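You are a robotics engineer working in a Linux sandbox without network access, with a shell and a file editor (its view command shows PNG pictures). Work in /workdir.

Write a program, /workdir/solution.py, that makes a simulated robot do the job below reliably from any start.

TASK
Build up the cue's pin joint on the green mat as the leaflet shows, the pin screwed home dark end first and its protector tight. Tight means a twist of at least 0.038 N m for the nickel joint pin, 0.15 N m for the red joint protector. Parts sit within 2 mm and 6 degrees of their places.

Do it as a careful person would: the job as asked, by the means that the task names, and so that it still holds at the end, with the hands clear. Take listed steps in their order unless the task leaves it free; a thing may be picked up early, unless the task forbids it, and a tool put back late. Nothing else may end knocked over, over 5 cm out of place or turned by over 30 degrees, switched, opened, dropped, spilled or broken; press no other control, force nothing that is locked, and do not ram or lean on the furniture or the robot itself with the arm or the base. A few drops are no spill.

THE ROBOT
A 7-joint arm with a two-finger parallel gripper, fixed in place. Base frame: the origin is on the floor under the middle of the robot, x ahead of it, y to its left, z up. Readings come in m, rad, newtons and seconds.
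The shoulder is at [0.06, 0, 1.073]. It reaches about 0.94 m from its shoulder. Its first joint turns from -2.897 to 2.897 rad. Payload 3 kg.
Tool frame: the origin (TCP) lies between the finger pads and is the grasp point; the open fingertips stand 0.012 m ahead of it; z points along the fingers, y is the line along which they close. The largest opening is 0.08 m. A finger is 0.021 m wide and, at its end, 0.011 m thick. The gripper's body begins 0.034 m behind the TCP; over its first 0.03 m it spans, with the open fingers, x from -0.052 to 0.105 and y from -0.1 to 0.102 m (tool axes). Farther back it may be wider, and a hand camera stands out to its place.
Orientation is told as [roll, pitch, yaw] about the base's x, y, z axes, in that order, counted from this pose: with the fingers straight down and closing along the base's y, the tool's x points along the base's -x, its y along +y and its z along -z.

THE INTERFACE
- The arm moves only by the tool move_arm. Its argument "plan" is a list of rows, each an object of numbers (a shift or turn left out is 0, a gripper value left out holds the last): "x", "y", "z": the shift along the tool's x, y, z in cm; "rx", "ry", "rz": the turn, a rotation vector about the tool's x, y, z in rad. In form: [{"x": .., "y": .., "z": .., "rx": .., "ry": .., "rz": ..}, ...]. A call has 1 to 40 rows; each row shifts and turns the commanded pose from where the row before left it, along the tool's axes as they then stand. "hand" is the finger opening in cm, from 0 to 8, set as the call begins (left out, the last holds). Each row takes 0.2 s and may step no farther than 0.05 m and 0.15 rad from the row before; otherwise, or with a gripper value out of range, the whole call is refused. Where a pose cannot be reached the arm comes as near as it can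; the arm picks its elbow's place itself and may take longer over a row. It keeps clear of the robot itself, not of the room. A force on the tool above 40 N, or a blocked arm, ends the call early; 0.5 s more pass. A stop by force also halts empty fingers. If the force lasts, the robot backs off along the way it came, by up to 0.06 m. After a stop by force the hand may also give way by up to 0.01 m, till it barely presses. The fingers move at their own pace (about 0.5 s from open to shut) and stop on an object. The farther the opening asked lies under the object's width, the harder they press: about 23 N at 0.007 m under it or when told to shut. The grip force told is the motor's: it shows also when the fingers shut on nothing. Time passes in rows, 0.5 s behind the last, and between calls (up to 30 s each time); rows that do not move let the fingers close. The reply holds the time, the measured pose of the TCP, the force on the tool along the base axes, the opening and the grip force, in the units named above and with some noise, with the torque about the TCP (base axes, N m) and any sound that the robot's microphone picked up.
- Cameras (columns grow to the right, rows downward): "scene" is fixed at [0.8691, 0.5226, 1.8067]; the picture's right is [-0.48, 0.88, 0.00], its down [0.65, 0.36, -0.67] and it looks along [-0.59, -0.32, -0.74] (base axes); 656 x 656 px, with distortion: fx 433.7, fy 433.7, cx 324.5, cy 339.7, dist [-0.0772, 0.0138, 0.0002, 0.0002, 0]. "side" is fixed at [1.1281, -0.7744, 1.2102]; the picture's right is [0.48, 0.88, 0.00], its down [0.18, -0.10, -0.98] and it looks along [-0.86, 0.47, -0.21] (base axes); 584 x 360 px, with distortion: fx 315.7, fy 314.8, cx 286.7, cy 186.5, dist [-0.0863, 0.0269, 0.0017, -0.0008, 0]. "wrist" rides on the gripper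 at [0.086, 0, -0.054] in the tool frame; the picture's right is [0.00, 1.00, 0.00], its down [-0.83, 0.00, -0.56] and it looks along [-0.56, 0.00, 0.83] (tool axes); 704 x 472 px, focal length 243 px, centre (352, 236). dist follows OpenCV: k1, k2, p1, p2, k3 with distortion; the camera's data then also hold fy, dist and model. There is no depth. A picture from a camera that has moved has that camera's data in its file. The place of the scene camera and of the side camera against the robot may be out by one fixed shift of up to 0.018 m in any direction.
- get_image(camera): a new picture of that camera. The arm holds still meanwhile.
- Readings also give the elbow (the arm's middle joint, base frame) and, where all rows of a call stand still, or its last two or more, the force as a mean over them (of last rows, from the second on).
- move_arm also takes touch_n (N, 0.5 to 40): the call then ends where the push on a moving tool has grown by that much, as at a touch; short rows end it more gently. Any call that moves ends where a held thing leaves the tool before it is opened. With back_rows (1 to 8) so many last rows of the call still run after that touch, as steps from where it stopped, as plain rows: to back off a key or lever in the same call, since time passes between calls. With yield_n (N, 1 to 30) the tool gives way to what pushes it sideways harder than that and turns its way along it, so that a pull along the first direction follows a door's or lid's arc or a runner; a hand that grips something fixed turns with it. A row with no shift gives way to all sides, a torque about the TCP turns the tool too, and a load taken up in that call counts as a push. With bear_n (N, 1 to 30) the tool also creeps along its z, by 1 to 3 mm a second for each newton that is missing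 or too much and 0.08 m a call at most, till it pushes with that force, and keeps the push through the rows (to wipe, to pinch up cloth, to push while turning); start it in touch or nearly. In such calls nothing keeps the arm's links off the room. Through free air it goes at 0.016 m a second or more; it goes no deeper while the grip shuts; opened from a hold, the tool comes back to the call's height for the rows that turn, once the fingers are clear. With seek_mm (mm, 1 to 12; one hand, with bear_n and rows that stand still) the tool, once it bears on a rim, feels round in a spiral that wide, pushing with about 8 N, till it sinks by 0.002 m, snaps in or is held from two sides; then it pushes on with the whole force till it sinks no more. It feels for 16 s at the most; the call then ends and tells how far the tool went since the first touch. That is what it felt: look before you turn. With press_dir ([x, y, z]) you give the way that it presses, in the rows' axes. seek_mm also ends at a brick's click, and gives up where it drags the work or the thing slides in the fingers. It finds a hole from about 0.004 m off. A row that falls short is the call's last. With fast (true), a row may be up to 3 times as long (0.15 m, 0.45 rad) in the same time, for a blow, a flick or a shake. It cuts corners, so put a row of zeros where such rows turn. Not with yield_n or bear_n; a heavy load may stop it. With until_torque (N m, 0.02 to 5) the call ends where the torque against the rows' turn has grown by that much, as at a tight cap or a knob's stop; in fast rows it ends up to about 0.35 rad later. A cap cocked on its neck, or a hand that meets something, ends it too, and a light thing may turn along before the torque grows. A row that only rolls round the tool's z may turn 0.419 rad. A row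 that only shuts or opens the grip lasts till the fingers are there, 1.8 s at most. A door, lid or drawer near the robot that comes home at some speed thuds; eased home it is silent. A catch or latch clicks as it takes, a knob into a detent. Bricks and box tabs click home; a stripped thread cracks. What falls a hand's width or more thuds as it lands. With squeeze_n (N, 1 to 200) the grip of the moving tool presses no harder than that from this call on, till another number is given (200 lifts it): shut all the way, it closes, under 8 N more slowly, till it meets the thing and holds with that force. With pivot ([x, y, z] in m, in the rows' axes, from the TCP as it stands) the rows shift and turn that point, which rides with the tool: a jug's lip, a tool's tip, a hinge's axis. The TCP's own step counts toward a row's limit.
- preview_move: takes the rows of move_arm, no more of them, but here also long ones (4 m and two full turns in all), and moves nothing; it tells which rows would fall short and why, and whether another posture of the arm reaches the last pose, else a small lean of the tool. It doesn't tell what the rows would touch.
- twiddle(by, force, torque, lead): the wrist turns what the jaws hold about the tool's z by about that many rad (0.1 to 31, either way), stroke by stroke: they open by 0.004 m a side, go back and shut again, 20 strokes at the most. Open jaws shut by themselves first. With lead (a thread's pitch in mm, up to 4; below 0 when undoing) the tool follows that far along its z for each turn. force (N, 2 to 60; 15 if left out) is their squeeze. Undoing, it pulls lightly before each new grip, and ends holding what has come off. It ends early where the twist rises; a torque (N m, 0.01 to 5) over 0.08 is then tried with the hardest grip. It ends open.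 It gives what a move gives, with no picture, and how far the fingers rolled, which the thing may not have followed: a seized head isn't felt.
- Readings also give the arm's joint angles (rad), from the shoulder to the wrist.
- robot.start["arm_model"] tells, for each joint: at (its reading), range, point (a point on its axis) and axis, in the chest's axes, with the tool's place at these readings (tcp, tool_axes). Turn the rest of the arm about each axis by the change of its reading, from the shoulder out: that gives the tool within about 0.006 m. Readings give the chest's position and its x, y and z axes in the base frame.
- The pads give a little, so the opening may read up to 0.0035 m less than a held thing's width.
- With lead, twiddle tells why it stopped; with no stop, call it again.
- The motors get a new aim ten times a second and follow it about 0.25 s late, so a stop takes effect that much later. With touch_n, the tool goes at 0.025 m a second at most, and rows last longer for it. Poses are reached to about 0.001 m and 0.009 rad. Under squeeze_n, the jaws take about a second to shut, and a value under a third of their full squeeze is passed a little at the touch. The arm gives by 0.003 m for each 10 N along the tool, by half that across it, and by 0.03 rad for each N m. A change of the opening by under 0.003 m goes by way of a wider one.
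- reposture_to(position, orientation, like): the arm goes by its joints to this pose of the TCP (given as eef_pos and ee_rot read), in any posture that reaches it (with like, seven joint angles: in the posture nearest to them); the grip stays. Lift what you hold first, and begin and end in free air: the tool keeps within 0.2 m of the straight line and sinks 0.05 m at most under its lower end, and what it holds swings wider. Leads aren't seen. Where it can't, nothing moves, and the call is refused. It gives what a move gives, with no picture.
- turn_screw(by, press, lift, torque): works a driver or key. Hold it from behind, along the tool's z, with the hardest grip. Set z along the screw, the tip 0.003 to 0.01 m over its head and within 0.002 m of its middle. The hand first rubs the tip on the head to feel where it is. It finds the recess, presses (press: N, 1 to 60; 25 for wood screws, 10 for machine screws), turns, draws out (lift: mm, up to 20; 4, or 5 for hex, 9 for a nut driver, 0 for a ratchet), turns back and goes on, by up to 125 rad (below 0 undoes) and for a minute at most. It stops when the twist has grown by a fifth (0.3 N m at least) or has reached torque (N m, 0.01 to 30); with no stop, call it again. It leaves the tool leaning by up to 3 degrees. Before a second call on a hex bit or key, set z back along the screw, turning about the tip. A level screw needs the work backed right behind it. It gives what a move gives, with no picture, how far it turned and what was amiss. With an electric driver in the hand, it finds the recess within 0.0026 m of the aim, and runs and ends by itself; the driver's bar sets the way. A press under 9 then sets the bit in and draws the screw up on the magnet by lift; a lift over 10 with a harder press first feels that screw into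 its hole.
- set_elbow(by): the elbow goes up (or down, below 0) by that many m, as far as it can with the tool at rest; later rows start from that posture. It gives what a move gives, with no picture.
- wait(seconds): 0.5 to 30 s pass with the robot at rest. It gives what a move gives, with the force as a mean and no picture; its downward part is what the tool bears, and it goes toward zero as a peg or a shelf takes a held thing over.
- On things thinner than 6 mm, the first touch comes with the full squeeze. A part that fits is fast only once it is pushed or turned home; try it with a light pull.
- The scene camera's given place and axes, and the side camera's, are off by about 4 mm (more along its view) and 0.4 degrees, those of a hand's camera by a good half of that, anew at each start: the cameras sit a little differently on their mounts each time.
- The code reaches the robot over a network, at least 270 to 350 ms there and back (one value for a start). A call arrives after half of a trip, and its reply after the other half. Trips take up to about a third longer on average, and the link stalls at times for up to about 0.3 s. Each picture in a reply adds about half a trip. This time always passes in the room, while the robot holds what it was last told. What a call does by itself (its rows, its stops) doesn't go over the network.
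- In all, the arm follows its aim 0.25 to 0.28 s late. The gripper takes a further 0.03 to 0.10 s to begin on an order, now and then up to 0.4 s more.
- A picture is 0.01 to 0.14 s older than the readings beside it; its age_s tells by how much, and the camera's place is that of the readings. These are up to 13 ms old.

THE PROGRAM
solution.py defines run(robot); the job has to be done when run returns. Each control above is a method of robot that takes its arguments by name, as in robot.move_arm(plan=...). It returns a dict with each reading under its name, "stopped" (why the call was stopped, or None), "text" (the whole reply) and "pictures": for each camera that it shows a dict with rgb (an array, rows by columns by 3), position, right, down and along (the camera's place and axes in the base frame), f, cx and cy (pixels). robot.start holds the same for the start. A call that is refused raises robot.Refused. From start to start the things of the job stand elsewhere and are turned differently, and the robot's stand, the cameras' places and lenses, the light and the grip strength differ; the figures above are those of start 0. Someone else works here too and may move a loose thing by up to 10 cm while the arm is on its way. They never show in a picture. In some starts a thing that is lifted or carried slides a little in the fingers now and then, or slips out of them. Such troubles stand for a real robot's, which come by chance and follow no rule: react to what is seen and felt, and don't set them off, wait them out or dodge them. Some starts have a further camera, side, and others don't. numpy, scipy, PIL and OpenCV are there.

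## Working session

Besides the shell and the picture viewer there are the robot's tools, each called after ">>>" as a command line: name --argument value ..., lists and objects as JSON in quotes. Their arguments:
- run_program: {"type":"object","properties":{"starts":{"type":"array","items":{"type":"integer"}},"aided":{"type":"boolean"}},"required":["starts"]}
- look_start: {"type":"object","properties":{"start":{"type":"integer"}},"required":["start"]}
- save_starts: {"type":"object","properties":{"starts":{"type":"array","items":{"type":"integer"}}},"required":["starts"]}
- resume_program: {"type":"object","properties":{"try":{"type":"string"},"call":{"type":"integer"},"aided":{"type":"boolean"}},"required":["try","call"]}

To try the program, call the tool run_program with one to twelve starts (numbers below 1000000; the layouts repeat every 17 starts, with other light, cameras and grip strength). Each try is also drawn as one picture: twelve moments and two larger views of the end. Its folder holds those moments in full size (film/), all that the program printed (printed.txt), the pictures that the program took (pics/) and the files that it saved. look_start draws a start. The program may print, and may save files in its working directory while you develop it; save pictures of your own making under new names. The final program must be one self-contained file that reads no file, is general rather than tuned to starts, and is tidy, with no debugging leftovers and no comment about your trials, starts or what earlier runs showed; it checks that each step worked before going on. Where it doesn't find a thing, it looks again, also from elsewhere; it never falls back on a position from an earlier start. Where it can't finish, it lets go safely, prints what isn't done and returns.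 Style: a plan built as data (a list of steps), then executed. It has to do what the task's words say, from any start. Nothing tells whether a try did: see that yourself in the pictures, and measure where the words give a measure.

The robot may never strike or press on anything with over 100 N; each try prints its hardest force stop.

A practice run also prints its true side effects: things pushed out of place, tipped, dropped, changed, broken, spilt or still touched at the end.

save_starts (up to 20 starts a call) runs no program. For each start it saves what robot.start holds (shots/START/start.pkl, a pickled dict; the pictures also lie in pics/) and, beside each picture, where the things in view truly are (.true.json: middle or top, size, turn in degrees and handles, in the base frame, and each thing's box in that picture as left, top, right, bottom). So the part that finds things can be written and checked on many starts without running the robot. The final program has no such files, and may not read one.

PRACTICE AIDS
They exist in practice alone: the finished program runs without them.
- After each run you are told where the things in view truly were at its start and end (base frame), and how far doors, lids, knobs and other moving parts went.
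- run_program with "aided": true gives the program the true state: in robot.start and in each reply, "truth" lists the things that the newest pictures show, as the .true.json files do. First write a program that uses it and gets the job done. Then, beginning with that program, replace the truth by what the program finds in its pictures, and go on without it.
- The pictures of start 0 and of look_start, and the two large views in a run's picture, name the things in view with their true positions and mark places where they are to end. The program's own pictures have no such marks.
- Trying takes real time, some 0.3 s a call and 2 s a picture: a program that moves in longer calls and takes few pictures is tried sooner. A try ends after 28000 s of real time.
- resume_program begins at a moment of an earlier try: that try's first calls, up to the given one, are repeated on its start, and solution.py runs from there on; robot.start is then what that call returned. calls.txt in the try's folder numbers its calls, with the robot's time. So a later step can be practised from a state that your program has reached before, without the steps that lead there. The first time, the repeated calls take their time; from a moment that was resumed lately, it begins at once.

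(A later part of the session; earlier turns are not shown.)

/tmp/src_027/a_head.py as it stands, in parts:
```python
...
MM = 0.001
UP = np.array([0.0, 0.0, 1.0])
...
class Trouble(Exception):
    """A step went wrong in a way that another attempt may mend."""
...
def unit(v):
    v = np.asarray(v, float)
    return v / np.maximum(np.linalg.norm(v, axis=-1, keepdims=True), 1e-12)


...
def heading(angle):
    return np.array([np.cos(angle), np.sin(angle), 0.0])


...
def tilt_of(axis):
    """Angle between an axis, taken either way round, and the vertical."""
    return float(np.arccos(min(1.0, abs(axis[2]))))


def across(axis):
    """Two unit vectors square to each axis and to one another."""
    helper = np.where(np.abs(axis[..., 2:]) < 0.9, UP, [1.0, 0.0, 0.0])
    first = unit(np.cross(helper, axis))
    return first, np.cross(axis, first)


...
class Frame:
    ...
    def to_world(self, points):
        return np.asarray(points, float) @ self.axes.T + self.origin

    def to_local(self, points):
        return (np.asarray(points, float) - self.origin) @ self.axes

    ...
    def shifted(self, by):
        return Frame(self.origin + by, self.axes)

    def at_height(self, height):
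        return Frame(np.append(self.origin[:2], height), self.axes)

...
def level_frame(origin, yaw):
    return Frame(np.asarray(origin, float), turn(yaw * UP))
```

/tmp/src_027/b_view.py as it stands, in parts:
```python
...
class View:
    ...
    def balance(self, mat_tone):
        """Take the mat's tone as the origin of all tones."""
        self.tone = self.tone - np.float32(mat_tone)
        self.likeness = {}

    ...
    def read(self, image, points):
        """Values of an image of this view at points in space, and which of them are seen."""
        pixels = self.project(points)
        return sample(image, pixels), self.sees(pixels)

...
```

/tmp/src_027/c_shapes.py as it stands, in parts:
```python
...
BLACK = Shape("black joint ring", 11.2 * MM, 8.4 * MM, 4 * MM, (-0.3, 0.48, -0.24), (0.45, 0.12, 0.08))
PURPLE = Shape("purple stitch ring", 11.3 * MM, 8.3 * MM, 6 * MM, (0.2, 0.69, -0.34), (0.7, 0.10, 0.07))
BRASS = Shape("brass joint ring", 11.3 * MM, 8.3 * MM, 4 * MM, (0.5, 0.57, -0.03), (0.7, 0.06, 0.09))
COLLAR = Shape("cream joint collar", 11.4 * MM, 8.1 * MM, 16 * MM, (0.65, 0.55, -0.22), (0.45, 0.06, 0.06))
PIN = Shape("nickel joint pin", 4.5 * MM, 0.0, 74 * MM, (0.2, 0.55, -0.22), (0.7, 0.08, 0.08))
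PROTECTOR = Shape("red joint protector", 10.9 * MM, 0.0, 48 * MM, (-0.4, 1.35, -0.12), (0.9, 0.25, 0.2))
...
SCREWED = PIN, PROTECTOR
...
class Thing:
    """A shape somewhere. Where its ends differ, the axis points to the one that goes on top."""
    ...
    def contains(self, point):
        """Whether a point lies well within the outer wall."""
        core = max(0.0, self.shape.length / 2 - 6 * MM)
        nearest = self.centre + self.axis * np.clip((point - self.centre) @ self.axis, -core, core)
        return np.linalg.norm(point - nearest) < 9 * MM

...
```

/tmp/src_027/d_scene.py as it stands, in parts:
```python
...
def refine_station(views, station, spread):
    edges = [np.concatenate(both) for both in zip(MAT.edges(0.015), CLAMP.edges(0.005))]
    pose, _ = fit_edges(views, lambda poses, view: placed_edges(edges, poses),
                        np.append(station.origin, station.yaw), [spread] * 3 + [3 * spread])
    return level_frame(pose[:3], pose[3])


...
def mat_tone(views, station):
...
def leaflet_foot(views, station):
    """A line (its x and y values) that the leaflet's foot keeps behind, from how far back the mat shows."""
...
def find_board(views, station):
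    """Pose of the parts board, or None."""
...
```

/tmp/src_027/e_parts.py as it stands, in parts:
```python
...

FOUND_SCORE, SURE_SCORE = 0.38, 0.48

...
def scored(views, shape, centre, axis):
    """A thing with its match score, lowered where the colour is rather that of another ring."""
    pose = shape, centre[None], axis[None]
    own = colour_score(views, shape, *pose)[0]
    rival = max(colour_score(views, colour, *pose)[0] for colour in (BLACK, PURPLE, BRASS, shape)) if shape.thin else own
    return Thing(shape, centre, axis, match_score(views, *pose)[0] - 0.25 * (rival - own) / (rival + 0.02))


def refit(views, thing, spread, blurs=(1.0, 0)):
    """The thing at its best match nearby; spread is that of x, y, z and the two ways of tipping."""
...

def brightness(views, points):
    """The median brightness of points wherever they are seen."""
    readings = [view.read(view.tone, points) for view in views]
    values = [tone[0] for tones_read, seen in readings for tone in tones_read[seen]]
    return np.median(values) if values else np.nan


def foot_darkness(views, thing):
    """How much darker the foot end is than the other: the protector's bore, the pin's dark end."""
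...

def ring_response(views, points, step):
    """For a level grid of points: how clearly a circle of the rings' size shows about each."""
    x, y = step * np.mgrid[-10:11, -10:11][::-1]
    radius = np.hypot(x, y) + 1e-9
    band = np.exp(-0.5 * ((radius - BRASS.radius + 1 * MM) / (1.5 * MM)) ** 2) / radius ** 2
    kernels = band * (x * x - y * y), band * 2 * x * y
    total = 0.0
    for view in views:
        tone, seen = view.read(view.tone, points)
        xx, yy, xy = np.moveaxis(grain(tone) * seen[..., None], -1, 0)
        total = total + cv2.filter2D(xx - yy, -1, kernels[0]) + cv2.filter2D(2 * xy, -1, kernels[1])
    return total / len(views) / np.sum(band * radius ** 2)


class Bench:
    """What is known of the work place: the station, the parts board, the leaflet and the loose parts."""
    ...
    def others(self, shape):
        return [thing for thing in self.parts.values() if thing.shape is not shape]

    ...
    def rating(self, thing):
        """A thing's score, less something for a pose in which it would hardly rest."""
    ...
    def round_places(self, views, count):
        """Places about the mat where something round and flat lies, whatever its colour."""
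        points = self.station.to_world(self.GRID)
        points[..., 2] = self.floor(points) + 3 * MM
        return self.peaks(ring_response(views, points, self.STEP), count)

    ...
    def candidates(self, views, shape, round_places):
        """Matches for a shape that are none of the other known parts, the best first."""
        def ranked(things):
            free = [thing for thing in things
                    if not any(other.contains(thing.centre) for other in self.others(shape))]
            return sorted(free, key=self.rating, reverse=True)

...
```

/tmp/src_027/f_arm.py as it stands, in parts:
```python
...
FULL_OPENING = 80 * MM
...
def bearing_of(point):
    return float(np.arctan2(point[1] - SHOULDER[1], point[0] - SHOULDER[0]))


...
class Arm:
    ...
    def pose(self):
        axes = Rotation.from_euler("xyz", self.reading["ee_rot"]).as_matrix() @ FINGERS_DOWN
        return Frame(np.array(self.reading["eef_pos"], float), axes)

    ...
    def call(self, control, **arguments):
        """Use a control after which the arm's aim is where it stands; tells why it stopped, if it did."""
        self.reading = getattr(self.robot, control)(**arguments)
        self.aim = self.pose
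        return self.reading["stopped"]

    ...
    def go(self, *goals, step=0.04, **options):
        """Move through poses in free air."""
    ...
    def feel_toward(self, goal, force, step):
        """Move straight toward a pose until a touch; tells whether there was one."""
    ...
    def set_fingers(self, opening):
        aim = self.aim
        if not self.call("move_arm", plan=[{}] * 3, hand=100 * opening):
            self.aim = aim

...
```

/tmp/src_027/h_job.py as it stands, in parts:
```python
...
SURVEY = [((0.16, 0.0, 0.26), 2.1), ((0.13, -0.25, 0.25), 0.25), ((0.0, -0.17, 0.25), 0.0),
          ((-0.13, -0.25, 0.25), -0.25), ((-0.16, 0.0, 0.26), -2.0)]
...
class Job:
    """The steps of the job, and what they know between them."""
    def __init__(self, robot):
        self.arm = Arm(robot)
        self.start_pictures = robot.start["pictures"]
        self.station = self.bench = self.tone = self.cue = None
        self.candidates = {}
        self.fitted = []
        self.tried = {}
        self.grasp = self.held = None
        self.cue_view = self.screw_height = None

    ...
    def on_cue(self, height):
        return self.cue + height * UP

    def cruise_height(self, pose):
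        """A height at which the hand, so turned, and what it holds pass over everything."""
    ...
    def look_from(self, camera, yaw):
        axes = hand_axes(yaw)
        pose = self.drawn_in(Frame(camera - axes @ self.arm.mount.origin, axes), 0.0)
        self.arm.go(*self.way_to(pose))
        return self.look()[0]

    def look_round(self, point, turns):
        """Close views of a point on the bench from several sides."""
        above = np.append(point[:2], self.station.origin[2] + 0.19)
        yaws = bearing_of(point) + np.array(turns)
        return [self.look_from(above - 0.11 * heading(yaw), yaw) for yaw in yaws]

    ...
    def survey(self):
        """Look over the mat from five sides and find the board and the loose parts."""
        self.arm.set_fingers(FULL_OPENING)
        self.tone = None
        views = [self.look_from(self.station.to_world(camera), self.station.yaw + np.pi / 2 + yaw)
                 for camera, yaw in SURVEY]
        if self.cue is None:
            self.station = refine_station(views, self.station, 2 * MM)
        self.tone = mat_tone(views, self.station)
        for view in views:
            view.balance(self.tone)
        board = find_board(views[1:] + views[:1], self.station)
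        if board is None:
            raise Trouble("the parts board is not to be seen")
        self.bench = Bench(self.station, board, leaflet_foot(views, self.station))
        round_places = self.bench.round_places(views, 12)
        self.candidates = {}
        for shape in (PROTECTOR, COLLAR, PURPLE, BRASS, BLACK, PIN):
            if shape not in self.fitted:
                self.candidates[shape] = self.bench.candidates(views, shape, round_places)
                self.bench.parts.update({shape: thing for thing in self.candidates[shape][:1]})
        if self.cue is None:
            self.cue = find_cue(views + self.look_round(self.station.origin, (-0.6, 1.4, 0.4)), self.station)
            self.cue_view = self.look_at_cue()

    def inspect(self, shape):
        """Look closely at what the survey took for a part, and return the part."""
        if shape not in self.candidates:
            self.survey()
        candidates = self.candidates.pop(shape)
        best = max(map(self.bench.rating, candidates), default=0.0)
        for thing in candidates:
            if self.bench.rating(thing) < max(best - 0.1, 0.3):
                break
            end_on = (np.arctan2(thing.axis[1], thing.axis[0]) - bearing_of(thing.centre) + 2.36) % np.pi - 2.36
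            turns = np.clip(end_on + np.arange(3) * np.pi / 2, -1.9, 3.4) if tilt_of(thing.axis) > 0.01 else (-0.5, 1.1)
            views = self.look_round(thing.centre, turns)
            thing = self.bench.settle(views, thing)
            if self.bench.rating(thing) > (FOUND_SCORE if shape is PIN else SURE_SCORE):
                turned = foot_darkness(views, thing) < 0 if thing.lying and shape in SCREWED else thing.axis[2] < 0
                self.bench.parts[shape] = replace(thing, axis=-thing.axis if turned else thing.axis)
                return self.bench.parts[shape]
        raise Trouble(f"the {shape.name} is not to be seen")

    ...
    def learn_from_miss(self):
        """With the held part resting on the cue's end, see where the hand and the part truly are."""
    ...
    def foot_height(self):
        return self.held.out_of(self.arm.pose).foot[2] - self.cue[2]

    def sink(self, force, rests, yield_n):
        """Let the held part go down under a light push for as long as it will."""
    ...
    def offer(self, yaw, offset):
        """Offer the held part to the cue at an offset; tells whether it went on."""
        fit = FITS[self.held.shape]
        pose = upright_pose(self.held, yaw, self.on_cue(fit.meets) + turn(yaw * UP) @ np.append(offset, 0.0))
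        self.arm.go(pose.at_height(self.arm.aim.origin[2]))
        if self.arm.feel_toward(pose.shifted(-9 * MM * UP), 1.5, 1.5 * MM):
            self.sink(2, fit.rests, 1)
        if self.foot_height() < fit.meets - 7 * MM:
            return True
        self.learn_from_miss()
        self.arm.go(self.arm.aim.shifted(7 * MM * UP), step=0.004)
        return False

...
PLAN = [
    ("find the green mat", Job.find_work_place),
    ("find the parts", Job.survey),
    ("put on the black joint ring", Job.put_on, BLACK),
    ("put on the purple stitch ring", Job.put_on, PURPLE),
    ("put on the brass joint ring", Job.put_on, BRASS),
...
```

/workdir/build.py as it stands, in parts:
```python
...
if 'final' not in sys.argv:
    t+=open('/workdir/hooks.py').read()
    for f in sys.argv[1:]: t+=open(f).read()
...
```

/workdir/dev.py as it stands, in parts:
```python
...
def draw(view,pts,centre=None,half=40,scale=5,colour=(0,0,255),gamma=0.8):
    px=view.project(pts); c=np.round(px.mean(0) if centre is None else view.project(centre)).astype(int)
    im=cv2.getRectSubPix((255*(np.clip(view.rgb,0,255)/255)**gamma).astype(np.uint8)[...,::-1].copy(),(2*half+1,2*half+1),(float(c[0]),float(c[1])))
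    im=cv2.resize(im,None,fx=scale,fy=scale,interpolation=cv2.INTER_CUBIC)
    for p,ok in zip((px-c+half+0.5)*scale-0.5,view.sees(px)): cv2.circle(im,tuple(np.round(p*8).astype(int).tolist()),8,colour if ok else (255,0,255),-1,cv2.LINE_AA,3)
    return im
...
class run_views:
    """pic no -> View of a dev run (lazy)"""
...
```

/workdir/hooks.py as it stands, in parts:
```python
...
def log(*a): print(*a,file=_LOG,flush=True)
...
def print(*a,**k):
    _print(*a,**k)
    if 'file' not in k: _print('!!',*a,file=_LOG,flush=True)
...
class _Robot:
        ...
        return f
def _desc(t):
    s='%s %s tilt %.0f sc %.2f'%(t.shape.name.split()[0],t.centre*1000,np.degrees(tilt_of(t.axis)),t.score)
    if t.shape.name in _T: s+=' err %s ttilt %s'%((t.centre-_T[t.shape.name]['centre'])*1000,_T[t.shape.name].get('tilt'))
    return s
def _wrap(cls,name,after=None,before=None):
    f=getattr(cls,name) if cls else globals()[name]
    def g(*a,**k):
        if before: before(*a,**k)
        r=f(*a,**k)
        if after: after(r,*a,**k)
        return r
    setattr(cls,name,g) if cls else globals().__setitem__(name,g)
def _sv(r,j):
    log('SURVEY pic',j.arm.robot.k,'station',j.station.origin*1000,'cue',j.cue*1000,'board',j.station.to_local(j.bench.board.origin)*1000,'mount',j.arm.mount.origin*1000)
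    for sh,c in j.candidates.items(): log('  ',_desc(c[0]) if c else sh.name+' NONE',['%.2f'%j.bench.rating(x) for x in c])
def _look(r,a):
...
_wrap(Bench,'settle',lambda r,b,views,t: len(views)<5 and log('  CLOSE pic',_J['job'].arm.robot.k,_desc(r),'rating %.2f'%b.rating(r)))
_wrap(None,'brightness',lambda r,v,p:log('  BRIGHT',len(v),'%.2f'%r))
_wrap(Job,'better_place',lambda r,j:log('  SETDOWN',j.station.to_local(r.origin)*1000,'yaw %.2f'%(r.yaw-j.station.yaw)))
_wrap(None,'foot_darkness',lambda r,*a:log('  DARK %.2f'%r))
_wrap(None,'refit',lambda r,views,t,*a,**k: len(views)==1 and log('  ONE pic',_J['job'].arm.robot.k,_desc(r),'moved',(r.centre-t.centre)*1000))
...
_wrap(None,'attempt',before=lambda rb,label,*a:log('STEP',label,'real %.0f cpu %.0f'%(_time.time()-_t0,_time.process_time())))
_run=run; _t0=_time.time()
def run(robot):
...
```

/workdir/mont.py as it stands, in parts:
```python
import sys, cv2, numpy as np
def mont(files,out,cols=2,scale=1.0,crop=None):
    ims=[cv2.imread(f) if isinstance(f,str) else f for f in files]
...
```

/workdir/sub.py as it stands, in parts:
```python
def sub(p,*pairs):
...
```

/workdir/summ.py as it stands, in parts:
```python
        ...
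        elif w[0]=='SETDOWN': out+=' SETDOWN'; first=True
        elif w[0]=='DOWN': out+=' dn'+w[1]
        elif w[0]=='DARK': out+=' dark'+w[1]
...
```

View /workdir/v/b2.png

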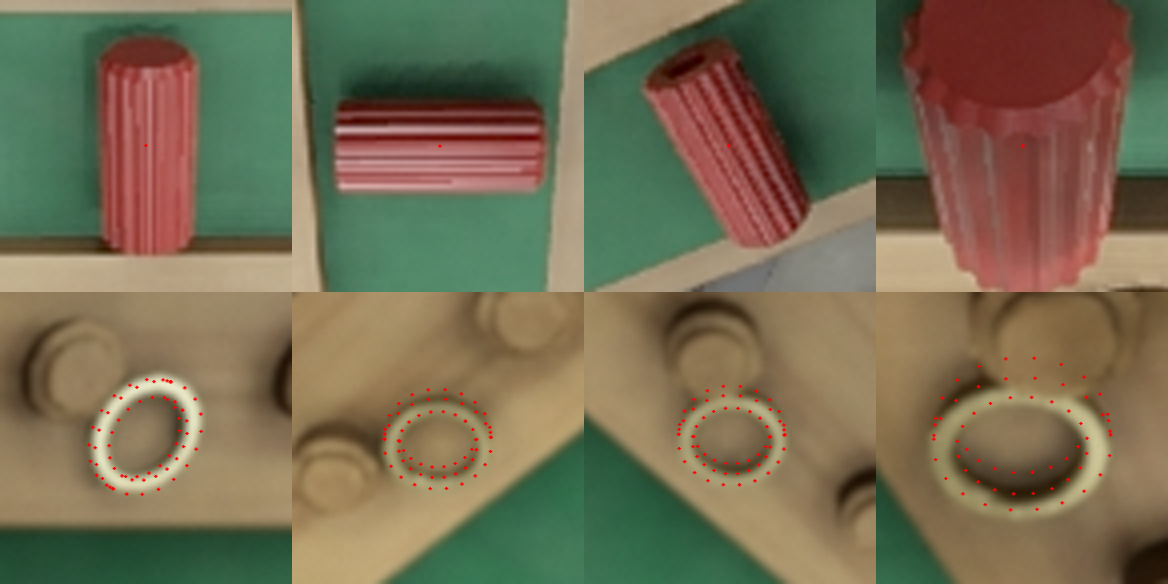

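```bash
cd /workdir && grep -a -m1 -A7 "SURVEY" runs/027_start48/log.txt | cut -c1-170; grep -a -n "STEP\|SURVEY" runs/027_start48/log.txt | head -6 | cut -c1-100; cat > /tmp/b3.py <<'EOF'
exec(open('/workdir/dev.py').read())
def test(run,ks,c,ax):
    V=run_views(run); views=[V[k] for k in ks]; t=refit(views,Thing(PROTECTOR,np.array(c)*MM,unit(ax)),[2*MM,2*MM,0,.1,0]); rng=np.random.default_rng(0)
    for way in (-t.axis,t.axis):
        out=[]
        for i in range(30):
            end=t.centre+way*24*MM+rng.normal(0,.7*MM,3)
            fv=[v for v in views if unit(v.camera.origin-end)@way>.2]
            if not fv: break
            a,b=across(way); g=np.array([(x,y) for x in np.arange(-6,6.1,1) for y in np.arange(-6,6.1,1) if x*x+y*y<=36])*MM
            val=np.array([v.read(v.tone,end+g@[a,b])[0][:,0] for v in fv]); r=np.hypot(*g.T)
            out.append([np.median(val[:,r>4.5*MM])-np.percentile(val[:,r<4*MM],25),np.percentile(val,75)-np.percentile(val,10),np.percentile(val[:,r<4*MM],25)])
        if out: print(way,np.min(out,0),np.max(out,0))
test('runs/027_start34',(58,59,60),[390.3,389.5,750.9],[0,1,0])
test('runs/024_start0',(64,65,66),[419.1,375.3,750.9],[.7,-.7,0])
test('runs/024_start0',(59,60,61,62,63),[419.1,375.3,750.9],[.7,-.7,0])
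test('runs/027_start34',(4,5,6,7,8),[390.3,389.5,750.9],[0,1,0])
EOF
python /tmp/b3.py
```

```text
SURVEY pic 23 station [190.1 653.5 740. ] cue [189.5 652.7 740.5] board [   0.1 -150.5   -0. ] mount [ 87.1  -1.  -53.3]
   red [358.6 581.  764. ] tilt 0 sc 0.81 err [-0.4 -0.  -0. ] ttilt 0 ['0.81', '0.49', '0.49', '0.45']
   cream [ 22.2 416.8 748. ] tilt 0 sc 0.77 err [ 0.2 -0.2 -0. ] ttilt 0 ['0.77', '0.48', '0.47', '0.45']
   purple [319.9 418.9 743. ] tilt 0 sc 0.74 err [-0.1 -0.1 -0. ] ttilt 0 ['0.74', '0.74', '0.74', '0.51']
   brass [241.2 467.5 749.1] tilt 26 sc 0.53 err [0.2 0.5 0.1] ttilt 45 ['0.50', '0.46', '0.35', '0.33']
   black [ 38.4 436.9 742. ] tilt 0 sc 0.83 err [ 0.4 -0.1 -0. ] ttilt 0 ['0.83', '0.83', '0.83', '0.35']
   nickel [270.8 503.1 787. ] tilt 0 sc 0.55 err [-0.2  0.1 -1. ] ttilt 0 ['0.55']
    #51 mv19 t150 p 39.5 418.8 878.0 r -0.00 -0.00 1.12 F -0.1 -0.1 0.0 M -0.02 w 80.0 g 0 
1:STEP find the green mat real 0 cpu 1
5:STEP find the parts real 11 cpu 3
16:STEP put on the black joint ring real 104 cpu 20
27:STEP let go real 128 cpu 21
30:STEP put on the black joint ring real 130 cpu 21
37:SURVEY pic 23 station [190.1 653.5 740. ] cue [189.5 652.7 740.5] board [   0.1 -150.5   -0. ] mo
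[ 0.01 -1.   -0.  ] [ 0.    0.02 -0.73] [ 0.03  0.07 -0.72]
[-0.01  1.    0.  ] [ 0.07  0.33 -1.46] [ 0.41  0.5  -1.06]
[-0.78  0.63 -0.  ] [-0.01  0.06 -0.7 ] [ 0.09  0.19 -0.64]
[-0.78  0.63  0.  ] [0.02 0.09 3.84] [0.07 0.2  3.92]
[0.01 1.   0.  ] [0.01 0.48 3.02] [0.49 0.6  3.41]
```

```bash
cd /workdir && cat > /tmp/s1.py <<'EOF'
exec(open('/workdir/dev.py').read())
V=run_views('runs/027_start48'); views=[V[k] for k in range(4,9)]
st=refine_station(views,level_frame([.19,.6535,.74],0),2*MM); tone=mat_tone(views,st); [v.balance(tone) for v in views]
B=Bench(st,find_board(views[1:]+views[:1],st),leaflet_foot(views,st)); rp=B.round_places(views,12)
for sh in (PROTECTOR,COLLAR,PURPLE,BRASS,BLACK):
    c=B.candidates(views,sh,rp); B.parts[sh]=c[0]; print(sh.name,[(np.round(t.centre*1000),round(B.rating(t),2)) for t in c])
c=np.array([.038,.437,.742]); print(scored(views,BLACK,c,UP).score)
cv2.imwrite('v/b2.png',np.hstack([draw(v,c[None],c,half=36,scale=3,gamma=0.7) for v in views]))
EOF
python /tmp/s1.py
```

```text
red joint protector [(array([359., 581., 764.]), np.float64(0.8)), (array([371., 588., 751.]), np.float64(0.48)), (array([371., 588., 751.]), np.float64(0.47)), (array([462., 626., 751.]), np.float64(0.45))]
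cream joint collar [(array([ 22., 418., 748.]), np.float64(0.76)), (array([ 25., 418., 751.]), np.float64(0.48)), (array([320., 419., 748.]), np.float64(0.46)), (array([320., 419., 750.]), np.float64(0.45))]
purple stitch ring [(array([320., 420., 743.]), np.float64(0.71)), (array([320., 420., 743.]), np.float64(0.71)), (array([320., 420., 743.]), np.float64(0.71)), (array([ 38., 437., 743.]), np.float64(0.47))]
brass joint ring [(array([ 38., 437., 742.]), np.float64(0.43)), (array([242., 469., 742.]), np.float64(0.4)), (array([233., 672., 769.]), np.float64(0.35)), (array([271., 503., 754.]), np.float64(0.32))]
black joint ring [(array([109., 503., 752.]), np.float64(0.33)), (array([217., 504., 752.]), np.float64(0.32)), (array([272., 503., 752.]), np.float64(0.32)), (array([242., 467., 745.]), np.float64(0.27))]
0.7569654120301744
```

```bash
cd /workdir && cat > /tmp/ed.py <<'EOF'
exec(open('/workdir/sub.py').read())
t=open('src/e_parts.py').read()
a=t.index('def brightness'); b=t.index('def ring_response')
t=t[:a]+'''def brightness(views, points, percentiles):
    """Percentiles of the brightness of points wherever they are seen."""
    readings = [view.read(view.tone, points) for view in views]
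    values = [tone[0] for tones_read, seen in readings for tone in tones_read[seen]]
    return np.percentile(values or [np.nan], percentiles)


def footness(views, thing, way):
    """How much one end looks like the foot: the pin's is dark, the protector's shows a dark bore."""
    end = thing.centre + way * thing.shape.length / 2
    if thing.shape is PIN:
        return -brightness(views, end - np.outer(np.linspace(4, 16, 7) * MM, way), 50)
    grid = np.mgrid[-5:6, -5:6].reshape(2, -1).T
    face = end + MM * grid[np.hypot(*grid.T) < 5.9] @ np.array(across(way))
    dark, light = brightness([view for view in views if unit(view.camera.origin - end) @ way > 0.2], face, (10, 75))
    return np.nan_to_num(light - dark, nan=0.26)


def foot_first(views, thing):
    """The thing with its axis pointing away from the end that is, or must be, below."""
    if thing.lying and thing.shape in SCREWED:
        turned = footness(views, thing, thing.axis) > footness(views, thing, -thing.axis)
    else:
        turned = thing.axis[2] < 0
    return replace(thing, axis=-thing.axis) if turned else thing


'''+t[b:]
open('src/e_parts.py','w').write(t)
sub('src/e_parts.py','0.38, 0.48','0.38, 0.44','''            free = [thing for thing in things
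                    if not any(other.contains(thing.centre) for other in self.others(shape))]
''','''            sure = [other for other in self.others(shape) if other.score > SURE_SCORE]
            free = [thing for thing in things if not any(other.contains(thing.centre) for other in sure)]
''')
sub('src/h_job.py','''                turned = foot_darkness(views, thing) < 0 if thing.lying and shape in SCREWED else thing.axis[2] < 0
                self.bench.parts[shape] = replace(thing, axis=-thing.axis if turned else thing.axis)
''','''                self.bench.parts[shape] = foot_first(views, thing)
''','(PROTECTOR, COLLAR, PURPLE, BRASS, BLACK, PIN)','(PROTECTOR, COLLAR, PURPLE, BLACK, BRASS, PIN)',
'''        if self.arm.feel_toward(pose.shifted(-9 * MM * UP), 1.5, 1.5 * MM):
            self.sink(2, fit.rests, 1)
''','''        self.arm.feel_toward(pose.shifted(-9 * MM * UP), 1.5, 1.5 * MM)
        self.sink(2, fit.rests, 1)
''','''        self.learn_from_miss()
        self.arm.go(self.arm.aim.shifted(7 * MM * UP), step=0.004)
''','''        lift = 7 * MM + max(0.0, fit.meets - self.foot_height())
        self.learn_from_miss()
        self.arm.go(self.arm.aim.shifted(lift * UP), step=0.004)
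''',
'''        self.candidates = {}
        self.fitted = []
''','''        self.surveys, self.candidates = 0, {}
        self.fitted = []
''',
'''        """Look over the mat from five sides and find the board and the loose parts."""
        self.arm.set_fingers(FULL_OPENING)
        self.tone = None
        views = [self.look_from(self.station.to_world(camera), self.station.yaw + np.pi / 2 + yaw)
                 for camera, yaw in SURVEY]
''','''        """Look over the mat from five sides, each time from other places, and find the board and the loose parts."""
        self.arm.set_fingers(FULL_OPENING)
        self.tone = None
        aside = 0.035 * heading(2.4 * self.surveys) * (self.surveys > 0)
        self.surveys += 1
        views = [self.look_from(self.station.to_world(camera + aside), self.station.yaw + np.pi / 2 + yaw)
                 for camera, yaw in SURVEY]
''',
'''            end_on = (np.arctan2(thing.axis[1], thing.axis[0]) - bearing_of(thing.centre) + 2.36) % np.pi - 2.36
            turns = np.clip(end_on + np.arange(3) * np.pi / 2, -1.9, 3.4) if tilt_of(thing.axis) > 0.01 else (-0.5, 1.1)
            views = self.look_round(thing.centre, turns)
''','''            views = self.look_round(thing.centre, self.sides_of(thing))
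''','''    def inspect(self, shape):''','''    def sides_of(self, thing):
        """Turns from which to look at a part: at its ends and its side, or from two new sides if it is upright."""
        if tilt_of(thing.axis) < 0.01:
            return np.array([-0.5, 1.1]) + (1.1, 0.0, -1.1, 2.0)[self.surveys % 4]
        end_on = (np.arctan2(thing.axis[1], thing.axis[0]) - bearing_of(thing.centre) + 2.36) % np.pi - 2.36
        return np.clip(end_on + np.arange(3) * np.pi / 2, -1.9, 3.4)

    def inspect(self, shape):''')
t=open('hooks.py').read().split('\n')
t=[l for l in t if "'brightness'" not in l and "'foot_darkness'" not in l]
i=[k for k,l in enumerate(t) if l.startswith("_run=run")][0]
t[i:i]=["_wrap(None,'footness',lambda r,*a:log('  DARK %.2f'%r))","PLAN[1]=(PLAN[1][0],Job.survey)"]
open('hooks.py','w').write('\n'.join(t))
EOF
python /tmp/ed.py
cat > drop.py <<'EOF'


# dev only: let chosen parts go once, somewhere on the way to the cue, to exercise the recovery
_dropped=set(); _ins=Job.insert
def _insert(j):
    sh=j.held.shape; rng=np.random.default_rng(int(abs(j.station.origin[0]*1e7))%9973+len(_dropped))
    if sh not in _dropped and sh in (BRASS,COLLAR,PIN,PROTECTOR):
        _dropped.add(sh); a=j.arm.aim; share=rng.uniform(0,1); goal=j.on_cue(0.15)
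        j.arm.go(a.shifted(share*(goal-a.origin)*[1,1,0]).at_height(max(a.origin[2],j.cruise_height(a))))
        j.arm.set_fingers(0.04); log('  DROP',sh.name.split()[0],j.station.to_local(j.arm.aim.origin)*1000); j.arm.call('wait',seconds=2)
        raise Trouble('DROPPED at %s'%(j.station.to_local(j.arm.aim.origin)*1000).round())
    _ins(j)
Job.insert=_insert
EOF
python - <<'EOF'
exec(open('/workdir/sub.py').read())
sub('hooks.py',"def _desc(t):\n    s='%s %s tilt","def _desc(t):\n    s='%s %s tilt")
sub('hooks.py',"    for sh,c in j.candidates.items():","    log('  WHERE',*['%s%s/%s'%(n.split()[0][:3],(j.station.to_local(_T[n]['centre'])*1000).round().astype(int),_T[n].get('tilt')) for n in [s.name for s in j.candidates][:] if n in _T and np.linalg.norm(np.array(_T[n]['centre'])-_J.setdefault(n,np.array(_T[n]['centre'])))>0.005])\n    for sh,c in j.candidates.items():")
sub('summ.py',"        elif w[0]=='DOWN'","        elif w[0]=='WHERE' and w[1:]: out+=' @'+' '.join(w[-4:])\n        elif w[0]=='DOWN'")
EOF
python build.py drop.py
```

```text
1677 lines
```

>>> run_program --starts '[53,56,57,60,62,67]' --aided true

```text
start 53: the program ran to its end; ended at 1576 s after 561 calls; force stops 0; side effects: none; picture: runs/028_start53/film.png
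truly, at the start (base frame, m): black joint ring middle [0.41, 0.553, 0.742], turned 86.0 degrees; purple stitch ring middle [0.232, 0.559, 0.743], turned 123.0 degrees; brass joint ring middle [0.314, 0.456, 0.742], turned -157.0 degrees; cream joint collar middle [0.505, 0.442, 0.748], turned -117.0 degrees; nickel joint pin middle [0.471, 0.503, 0.788], turned 0.0 degrees; red joint protector middle [0.303, 0.563, 0.764], turned 129.0 degrees
truly, at the end (base frame, m): purple stitch ring middle [0.39, 0.653, 0.799], turned 62.0 degrees; brass joint ring middle [0.39, 0.653, 0.804], turned 83.0 degrees; cream joint collar middle [0.39, 0.653, 0.814], turned -123.0 degrees; red joint protector middle [0.39, 0.653, 0.847], turned 26.0 degrees; joint parts board middle [0.382, 0.47, 0.755], turned 3.0 degrees; pin joint leaflet middle [0.317, 0.822, 0.873], turned -11.0 degrees; blue chalk box middle [0.14, 0.528, 0.751], turned 8.0 degrees; green tip tin middle [0.14, 0.623, 0.748], turned -6.0 degrees; cracked sleeve middle [0.71, 0.633, 0.818], turned 0.0 degrees; white mailer right inner wall middle [0.038, 0.55, 0.741], turned to 0.0 degrees (shut 90.0, open 0.0)
truly, parts that move: white mailer right inner wall turns from 90 (shut) to 0 (open) degrees: 0 at the start, 0 to 0 on the way, 0 at the end; white mailer right wall top turns from 90 (shut) to 0 (open) degrees: 0 at the start, 0 to 0 on the way, 0 at the end; white mailer right outer wall turns from 90 (shut) to 0 (open) degrees: -0 at the start, -0 to -0 on the way, -0 at the end; white mailer right front ear turns from 90 (shut) to 0 (open) degrees: -0 at the start, -0 to -0 on the way, -0 at the end; white mailer right back ear turns from 90 (shut) to 0 (open) degrees: 0 at the start, 0 to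 0 on the way, 0 at the end; white mailer right lid wing turns from 90 (shut) to 0 (open) degrees: 0 at the start, 0 to 0 on the way, 0 at the end; white mailer back wall turns from 90 (shut) to 0 (open) degrees: -0 at the start, -0 to -0 on the way, -0 at the end; white mailer front wall turns from 90 (shut) to 0 (open) degrees: 0 at the start, 0 to 0 on the way, 0 at the end
put on the black joint ring: the fingers did not get the black joint ring
put on the brass joint ring: DROPPED at [-10. -24. 131.]
put on the cream collar: DROPPED at [ 109. -199.  131.]
put in the pin, dark end first: DROPPED at [ 39. -72. 158.]
put in the pin, dark end first: the nickel joint pin has slipped out
put in the pin, dark end first: a move was stopped (stopped in row 1: the held thing left the tool; the commanded pose is now the measured one)
put on the protector: DROPPED at [-20. -22. 175.]
The pin joint is built.

start 56: the program ran to its end; ended at 696 s after 287 calls; force stops 0; side effects: none; picture: runs/028_start56/film.png
truly, at the start (base frame, m): black joint ring middle [0.201, 0.533, 0.742], turned 24.0 degrees; purple stitch ring middle [0.508, 0.554, 0.743], turned 41.0 degrees; brass joint ring middle [0.293, 0.448, 0.742], turned 118.0 degrees; cream joint collar middle [0.306, 0.584, 0.748], turned 36.0 degrees; nickel joint pin middle [0.458, 0.507, 0.788], turned -2.0 degrees; red joint protector middle [0.478, 0.71, 0.764], turned -87.0 degrees; blue chalk box middle [0.14, 0.528, 0.751], turned 8.0 degrees; joint parts board middle [0.377, 0.509, 0.755], turned -2.0 degrees; white mailer right front ear middle [-0.038, 0.467, 0.741], turned to -0.0 degrees (shut 90.0, open 0.0); white mailer right inner wall middle [0.038, 0.55, 0.741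], turned to 0.0 degrees (shut 90.0, open 0.0)
truly, at the end (base frame, m): black joint ring middle [0.39, 0.653, 0.794], turned -81.0 degrees; purple stitch ring middle [0.39, 0.653, 0.799], turned 39.0 degrees; brass joint ring middle [0.313, 0.491, 0.752], turned 118.0 degrees; cream joint collar middle [0.39, 0.653, 0.81], turned -51.0 degrees; nickel joint pin middle [0.468, 0.464, 0.759], turned 43.0 degrees; red joint protector middle [0.478, 0.71, 0.764], turned -87.0 degrees; screw-in bumper middle [0.71, 0.633, 0.875], turned 0.0 degrees; cream butt cap middle [0.71, 0.633, 0.872], turned 0.0 degrees; cracked sleeve middle [0.71, 0.633, 0.818], turned 0.0 degrees; joint parts board middle [0.377, 0.508, 0.755], turned -2.0 degrees; sleeve middle [0.815, 0.508, 0.772], turned 0.0 degrees; scrap tray middle [0.85, 0.663, 0.754], turned 0.0 degrees; pin joint leaflet middle [0.313, 0.952, 0.873], turned -3.0 degrees; green tip tin middle [0.14, 0.623, 0.748], turned -6.0 degrees; handle leaflet middle [0.805, 0.917, 0.873], turned 0.0 degrees; blue chalk box middle [0.14, 0.528, 0.751], turned 8.0 degrees
truly, parts that move: white mailer right front ear turns from 90 (shut) to 0 (open) degrees: -0 at the start, -0 to -0 on the way, -0 at the end; white mailer right inner wall turns from 90 (shut) to 0 (open) degrees: 0 at the start, 0 to 0 on the way, 0 at the end; white mailer right wall top turns from 90 (shut) to 0 (open) degrees: 0 at the start, 0 to 0 on the way, 0 at the end; white mailer right outer wall turns from 90 (shut) to 0 (open) degrees: -0 at the start, -0 to -0 on the way, -0 at the end; white mailer right back ear turns from 90 (shut) to 0 (open) degrees: 0 at the start, 0 to 0 on the way, 0 at the end; white mailer right lid wing turns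 from 90 (shut) to 0 (open) degrees: 0 at the start, 0 to 0 on the way, 0 at the end; white mailer front wall turns from 90 (shut) to 0 (open) degrees: 0 at the start, 0 to 0 on the way, 0 at the end
put on the brass joint ring: DROPPED at [ -78. -163.  129.]
put on the cream collar: DROPPED at [-11.  -8. 129.]
put in the pin, dark end first: DROPPED at [  65. -143.  158.]
put in the pin, dark end first: the hand has no room there
put in the pin, dark end first: the hand has no room there
put in the pin, dark end first: the hand has no room there
put in the pin, dark end first: the hand has no room there
Not done: put in the pin, dark end first; screw the pin home; tighten the pin; put on the protector; screw the protector home; tighten the protector; take the hand away

start 57: the program ran to its end; ended at 1141 s after 385 calls; force stops 0; side effects: none; picture: runs/028_start57/film.png
truly, at the start (base frame, m): black joint ring middle [0.602, 0.274, 0.742], turned -140.0 degrees; purple stitch ring middle [0.404, 0.284, 0.743], turned 5.0 degrees; brass joint ring middle [0.692, 0.084, 0.742], turned -113.0 degrees; cream joint collar middle [0.546, 0.347, 0.748], turned 79.0 degrees; nickel joint pin middle [0.59, 0.189, 0.788], turned -45.0 degrees; red joint protector middle [0.818, 0.235, 0.764], turned -116.0 degrees; joint parts board middle [0.532, 0.246, 0.755], turned -45.0 degrees
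truly, at the end (base frame, m): black joint ring middle [0.667, 0.328, 0.794], turned -140.0 degrees; purple stitch ring middle [0.667, 0.328, 0.799], turned -10.0 degrees; brass joint ring middle [0.667, 0.328, 0.804], turned -134.0 degrees; cream joint collar middle [0.667, 0.327, 0.814], turned 142.0 degrees; red joint protector middle [0.667, 0.328, 0.847], turned -84.0 degrees; joint parts board middle [0.532, 0.245, 0.755], turned -45.0 degrees; screw-in bumper middle [0.879, 0.087, 0.875], turned -45.0 degrees; cream butt cap middle [0.879, 0.087, 0.872], turned -45.0 degrees; blue chalk box middle [0.402, 0.416, 0.751], turned -37.0 degrees; cracked sleeve middle [0.879, 0.087, 0.818], turned -45.0 degrees; green tip tin middle [0.469, 0.483, 0.748], turned -51.0 degrees; pin joint leaflet middle [0.803, 0.537, 0.873], turned -33.0 degrees; white mailer right inner wall middle [0.345, 0.503, 0.741], turned to 0.0 degrees (shut 90.0, open 0.0)
truly, parts that move: white mailer right inner wall turns from 90 (shut) to 0 (open) degrees: 0 at the start, 0 to 0 on the way, 0 at the end; white mailer right outer wall turns from 90 (shut) to 0 (open) degrees: -0 at the start, -0 to -0 on the way, -0 at the end; white mailer right front ear turns from 90 (shut) to 0 (open) degrees: -0 at the start, -0 to -0 on the way, -0 at the end; white mailer right back ear turns from 90 (shut) to 0 (open) degrees: 0 at the start, 0 to 0 on the way, 0 at the end; white mailer right lid wing turns from 90 (shut) to 0 (open) degrees: 0 at the start, 0 to 0 on the way, 0 at the end; white mailer right wall top turns from 90 (shut) to 0 (open) degrees: 0 at the start, 0 to 0 on the way, 0 at the end; white mailer front wall turns from 90 (shut) to 0 (open) degrees: 0 at the start,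 0 to 0 on the way, 0 at the end; white mailer back wall turns from 90 (shut) to 0 (open) degrees: -0 at the start, -0 to -0 on the way, -0 at the end
put on the brass joint ring: DROPPED at [ 62. -52. 129.]
put on the cream collar: DROPPED at [ -1.  -1. 129.]
put in the pin, dark end first: DROPPED at [  36. -127.  159.]
put on the protector: DROPPED at [172.  38. 173.]
The pin joint is built.

start 60: the program ran to its end; ended at 1264 s after 445 calls; force stops 1, the hardest at 40 N; side effects: none; picture: runs/028_start60/film.png
truly, at the start (base frame, m): black joint ring middle [0.136, 0.51, 0.742], turned -132.0 degrees; purple stitch ring middle [0.232, 0.664, 0.743], turned 151.0 degrees; brass joint ring middle [0.146, 0.665, 0.742], turned 147.0 degrees; cream joint collar middle [0.45, 0.667, 0.748], turned -84.0 degrees; nickel joint pin middle [0.391, 0.585, 0.788], turned -4.0 degrees; red joint protector middle [0.258, 0.507, 0.764], turned -90.0 degrees; blue chalk box middle [0.04, 0.628, 0.751], turned 8.0 degrees; white mailer right front ear middle [-0.138, 0.567, 0.741], turned to -0.0 degrees (shut 90.0, open 0.0); white mailer right inner wall middle [-0.062, 0.65, 0.741], turned to 0.0 degrees (shut 90.0, open 0.0); white mailer right wall top middle [-0.095, 0.65, 0.741], turned to 0.0 degrees (shut 90.0, open 0.0); white mailer right outer wall middle [-0.128, 0.65, 0.741], turned to -0.0 degrees (shut 90.0, open 0.0); green tip tin middle [0.04, 0.723, 0.748], turned -6.0 degrees; white mailer front wall middle [-0.245, 0.566, 0.741], turned to 0.0 degrees (shut 90.0, open 0.0); white mailer right back ear middle [-0.138, 0.733, 0.741], turned to 0.0 degrees (shut 90.0, open 0.0); white mailer middle [-0.245, 0.65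, 0.741], turned 0.0 degrees
truly, at the end (base frame, m): purple stitch ring middle [0.29, 0.753, 0.799], turned 151.0 degrees; brass joint ring middle [0.29, 0.753, 0.804], turned -155.0 degrees; cream joint collar middle [0.29, 0.753, 0.814], turned 29.0 degrees; nickel joint pin middle [0.29, 0.753, 0.822], turned -26.0 degrees; red joint protector middle [0.29, 0.753, 0.847], turned -158.0 degrees; joint parts board middle [0.31, 0.591, 0.755], turned -4.0 degrees; screw-in bumper middle [0.61, 0.733, 0.875], turned 0.0 degrees; pin joint leaflet middle [0.226, 0.932, 0.873], turned 18.0 degrees; cream butt cap middle [0.61, 0.733, 0.872], turned 0.0 degrees; blue chalk box middle [0.04, 0.628, 0.751], turned 8.0 degrees; green tip tin middle [0.04, 0.723, 0.748], turned -6.0 degrees; cracked sleeve middle [0.61, 0.733, 0.818], turned 0.0 degrees; white mailer right inner wall middle [-0.062, 0.65, 0.741], turned to 0.0 degrees (shut 90.0, open 0.0)
truly, parts that move: white mailer right front ear turns from 90 (shut) to 0 (open) degrees: -0 at the start, -0 to -0 on the way, -0 at the end; white mailer right inner wall turns from 90 (shut) to 0 (open) degrees: 0 at the start, 0 to 0 on the way, 0 at the end; white mailer right wall top turns from 90 (shut) to 0 (open) degrees: 0 at the start, 0 to 0 on the way, 0 at the end; white mailer right outer wall turns from 90 (shut) to 0 (open) degrees: -0 at the start, -0 to -0 on the way, -0 at the end; white mailer front wall turns from 90 (shut) to 0 (open) degrees: 0 at the start, 0 to 0 on the way, 0 at the end; white mailer right back ear turns from 90 (shut) to 0 (open) degrees: 0 at the start, 0 to 0 on the way, 0 at the end; white mailer right lid wing turns from 90 (shut) to 0 (open) degrees: 0 at the start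, 0 to 0 on the way, 0 at the end; white mailer back wall turns from 90 (shut) to 0 (open) degrees: -0 at the start, -0 to -0 on the way, -0 at the end
put on the brass joint ring: DROPPED at [-29. -18. 130.]
put on the cream collar: DROPPED at [ 39. -21. 130.]
put in the pin, dark end first: DROPPED at [ 25. -44. 158.]
put on the protector: DROPPED at [ -22. -173.  175.]
put on the protector: the fingers did not get the red joint protector
The pin joint is built.

start 62: the program ran to its end; ended at 435 s after 183 calls; force stops 0; side effects: none; picture: runs/028_start62/film.png
truly, at the start (base frame, m): black joint ring middle [0.147, 0.521, 0.742], turned -176.0 degrees; purple stitch ring middle [0.166, 0.678, 0.743], turned 95.0 degrees; brass joint ring middle [0.218, 0.548, 0.742], turned -174.0 degrees; cream joint collar middle [0.274, 0.682, 0.748], turned 35.0 degrees; nickel joint pin middle [0.321, 0.603, 0.788], turned 0.0 degrees; red joint protector middle [0.328, 0.724, 0.764], turned 166.0 degrees; white mailer right front ear middle [-0.188, 0.567, 0.741], turned to -0.0 degrees (shut 90.0, open 0.0); blue chalk box middle [-0.01, 0.628, 0.751], turned 8.0 degrees; white mailer right inner wall middle [-0.112, 0.65, 0.741], turned to 0.0 degrees (shut 90.0, open 0.0); white mailer right wall top middle [-0.145, 0.65, 0.741], turned to 0.0 degrees (shut 90.0, open 0.0); white mailer right outer wall middle [-0.178, 0.65, 0.741], turned to -0.0 degrees (shut 90.0, open 0.0); white mailer front wall middle [-0.295, 0.566, 0.741], turned to 0.0 degrees (shut 90.0, open 0.0); white mailer middle [-0.295, 0.65, 0.741], turned 0.0 degrees; green tip tin middle [-0.01, 0.723, 0.748], turned -6.0 degrees; white mailer right back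 ear middle [-0.188, 0.733, 0.741], turned to 0.0 degrees (shut 90.0, open 0.0)
truly, at the end (base frame, m): black joint ring middle [0.24, 0.753, 0.794], turned 177.0 degrees; purple stitch ring middle [0.24, 0.753, 0.799], turned 62.0 degrees; brass joint ring middle [0.234, 0.71, 0.742], turned 150.0 degrees; cream joint collar middle [0.274, 0.682, 0.748], turned 35.0 degrees; nickel joint pin middle [0.321, 0.603, 0.788], turned 0.0 degrees; red joint protector middle [0.328, 0.724, 0.764], turned 166.0 degrees; joint parts board middle [0.24, 0.603, 0.755], turned 0.0 degrees; pin joint leaflet middle [0.192, 0.928, 0.873], turned -5.0 degrees; green tip tin middle [-0.01, 0.723, 0.748], turned -6.0 degrees; blue chalk box middle [-0.01, 0.628, 0.751], turned 8.0 degrees; cream butt cap middle [0.56, 0.733, 0.872], turned 0.0 degrees; screw-in bumper middle [0.56, 0.733, 0.875], turned 0.0 degrees; cracked sleeve middle [0.56, 0.733, 0.818], turned 0.0 degrees; white mailer right inner wall middle [-0.112, 0.65, 0.741], turned to 0.0 degrees (shut 90.0, open 0.0); white mailer right wall top middle [-0.145, 0.65, 0.741], turned to 0.0 degrees (shut 90.0, open 0.0); sleeve middle [0.665, 0.608, 0.772], turned 0.0 degrees
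truly, parts that move: white mailer right front ear turns from 90 (shut) to 0 (open) degrees: -0 at the start, -0 to -0 on the way, -0 at the end; white mailer right inner wall turns from 90 (shut) to 0 (open) degrees: 0 at the start, 0 to 0 on the way, 0 at the end; white mailer right wall top turns from 90 (shut) to 0 (open) degrees: 0 at the start, 0 to 0 on the way, 0 at the end; white mailer right outer wall turns from 90 (shut) to 0 (open) degrees: -0 at the start, -0 to -0 on the way, -0 at the end; white mailer front wall turns from 90 (shut) to 0 (open) degrees: 0 at the start, 0 to 0 on the way, 0 at the end; white mailer right back ear turns from 90 (shut) to 0 (open) degrees: 0 at the start, 0 to 0 on the way, 0 at the end; white mailer right lid wing turns from 90 (shut) to 0 (open) degrees: 0 at the start, 0 to 0 on the way, 0 at the end
put on the brass joint ring: DROPPED at [ -3. -24. 131.]
put on the brass joint ring: the hand has no room there
let go: 8.02 is not a number from 0 to 8
let go: 8.02 is not a number from 0 to 8
let go: 8.02 is not a number from 0 to 8
put on the brass joint ring: the hand has no room there
let go: 8.02 is not a number from 0 to 8
let go: 8.02 is not a number from 0 to 8
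let go: 8.02 is not a number from 0 to 8
put on the brass joint ring: the hand has no room there
let go: 8.02 is not a number from 0 to 8
let go: 8.02 is not a number from 0 to 8
let go: 8.02 is not a number from 0 to 8
put on the brass joint ring: the hand has no room there
let go: 8.02 is not a number from 0 to 8
let go: 8.02 is not a number from 0 to 8
let go: 8.02 is not a number from 0 to 8
Not done: put on the brass joint ring; put on the cream collar; put in the pin, dark end first; screw the pin home; tighten the pin; put on the protector; screw the protector home; tighten the protector; take the hand away

start 67: the program crashed; ended at 603 s after 250 calls; force stops 0; side effects: none; picture: runs/028_start67/film.png
truly, at the start (base frame, m): black joint ring middle [0.732, -0.019, 0.742], turned 119.0 degrees; purple stitch ring middle [0.62, 0.296, 0.743], turned -95.0 degrees; brass joint ring middle [0.517, 0.155, 0.742], turned -60.0 degrees; nickel joint pin middle [0.638, 0.095, 0.788], turned -45.0 degrees; red joint protector middle [0.644, 0.35, 0.764], turned 100.0 degrees
truly, at the end (base frame, m): black joint ring middle [0.737, 0.257, 0.794], turned -165.0 degrees; purple stitch ring middle [0.738, 0.257, 0.799], turned -93.0 degrees; brass joint ring middle [0.738, 0.257, 0.804], turned -55.0 degrees; cream joint collar middle [0.738, 0.256, 0.814], turned -59.0 degrees; nickel joint pin middle [0.723, 0.236, 0.806], turned -45.0 degrees; red joint protector middle [0.644, 0.35, 0.764], turned 100.0 degrees; cracked sleeve middle [0.95, 0.016, 0.818], turned -45.0 degrees; joint parts board middle [0.58, 0.153, 0.755], turned -45.0 degrees; sleeve middle [0.936, -0.146, 0.772], turned -45.0 degrees; pin joint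 leaflet middle [0.823, 0.444, 0.873], turned -48.0 degrees; scrap tray middle [1.07, -0.062, 0.754], turned -45.0 degrees; handle leaflet middle [1.217, 0.15, 0.873], turned -45.0 degrees; green tip tin middle [0.54, 0.412, 0.748], turned -51.0 degrees; blue chalk box middle [0.472, 0.345, 0.751], turned -37.0 degrees
truly, parts that move: white mailer right inner wall turns from 90 (shut) to 0 (open) degrees: 0 at the start, 0 to 0 on the way, 0 at the end; white mailer right wall top turns from 90 (shut) to 0 (open) degrees: 0 at the start, 0 to 0 on the way, 0 at the end; white mailer right outer wall turns from 90 (shut) to 0 (open) degrees: -0 at the start, -0 to -0 on the way, -0 at the end; white mailer right front ear turns from 90 (shut) to 0 (open) degrees: -0 at the start, -0 to -0 on the way, -0 at the end; white mailer right back ear turns from 90 (shut) to 0 (open) degrees: 0 at the start, 0 to 0 on the way, 0 at the end; white mailer right lid wing turns from 90 (shut) to 0 (open) degrees: 0 at the start, 0 to 0 on the way, 0 at the end; white mailer back wall turns from 90 (shut) to 0 (open) degrees: -0 at the start, -0 to -0 on the way, -0 at the end; white mailer front wall turns from 90 (shut) to 0 (open) degrees: 0 at the start, 0 to 0 on the way, 0 at the end
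put on the brass joint ring: DROPPED at [ -46. -129.  130.]
put on the cream collar: DROPPED at [ 88. -37. 128.]
put in the pin, dark end first: DROPPED at [  4. -24. 158.]
Traceback (most recent call last):
  File "solution.py", line 1661, in run
    try: _run(_Robot(robot))
         ~~~~^^^^^^^^^^^^^^^
  File "solution.py", line 1583, in run
    if attempt(robot, label, action, job, *arguments):
       ~~~~~~~^^^^^^^^^^^^^^^^^^^^^^^^^^^^^^^^^^^^^^^
  File "solution.py", line 1626, in g
    r=f(*a,**k)
  File "solution.py", line 1572, in attempt
    action(*arguments)
    ~~~~~~^^^^^^^^^^^^
  File "solution.py", line 1497, in put_on
    self.pick(shape)
    ~~~~~~~~~^^^^^^^
  File "solution.py", line 1626, in g
    r=f(*a,**k)
  File "solution.py", line 1358, in pick
    grasp = self.choose_grasp(thing)
  File "solution.py", line 1354, in choose_grasp
    return room.best(grasps, 2 * thing.shape.radius - 2 * MM, self.reachable)
           ~~~~~~~~~^^^^^^^^^^^^^^^^^^^^^^^^^^^^^^^^^^^^^^^^^^^^^^^^^^^^^^^^^
  File "solution.py", line 1626, in g
    r=f(*a,**k)
  File "solution.py", line 1009, in best
    for grasp in self.ranked(grasps, closed)[:40]:
                 ~~~~~~~~~~~^^^^^^^^^^^^^^^^
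  File "solution.py", line 1004, in ranked
    room = self.clearance(grasp.pose, grasp.opening, closed)
  File "solution.py", line 995, in clearance
    return min(*gaps, apart.min(), np.linalg.norm(local - BULGES, axis=-1).min() - BULGE_RADIUS, AMPLE_ROOM)
                      ~~~~~~~~~^^
ValueError: zero-size array to reduction operation minimum which has no identity
```

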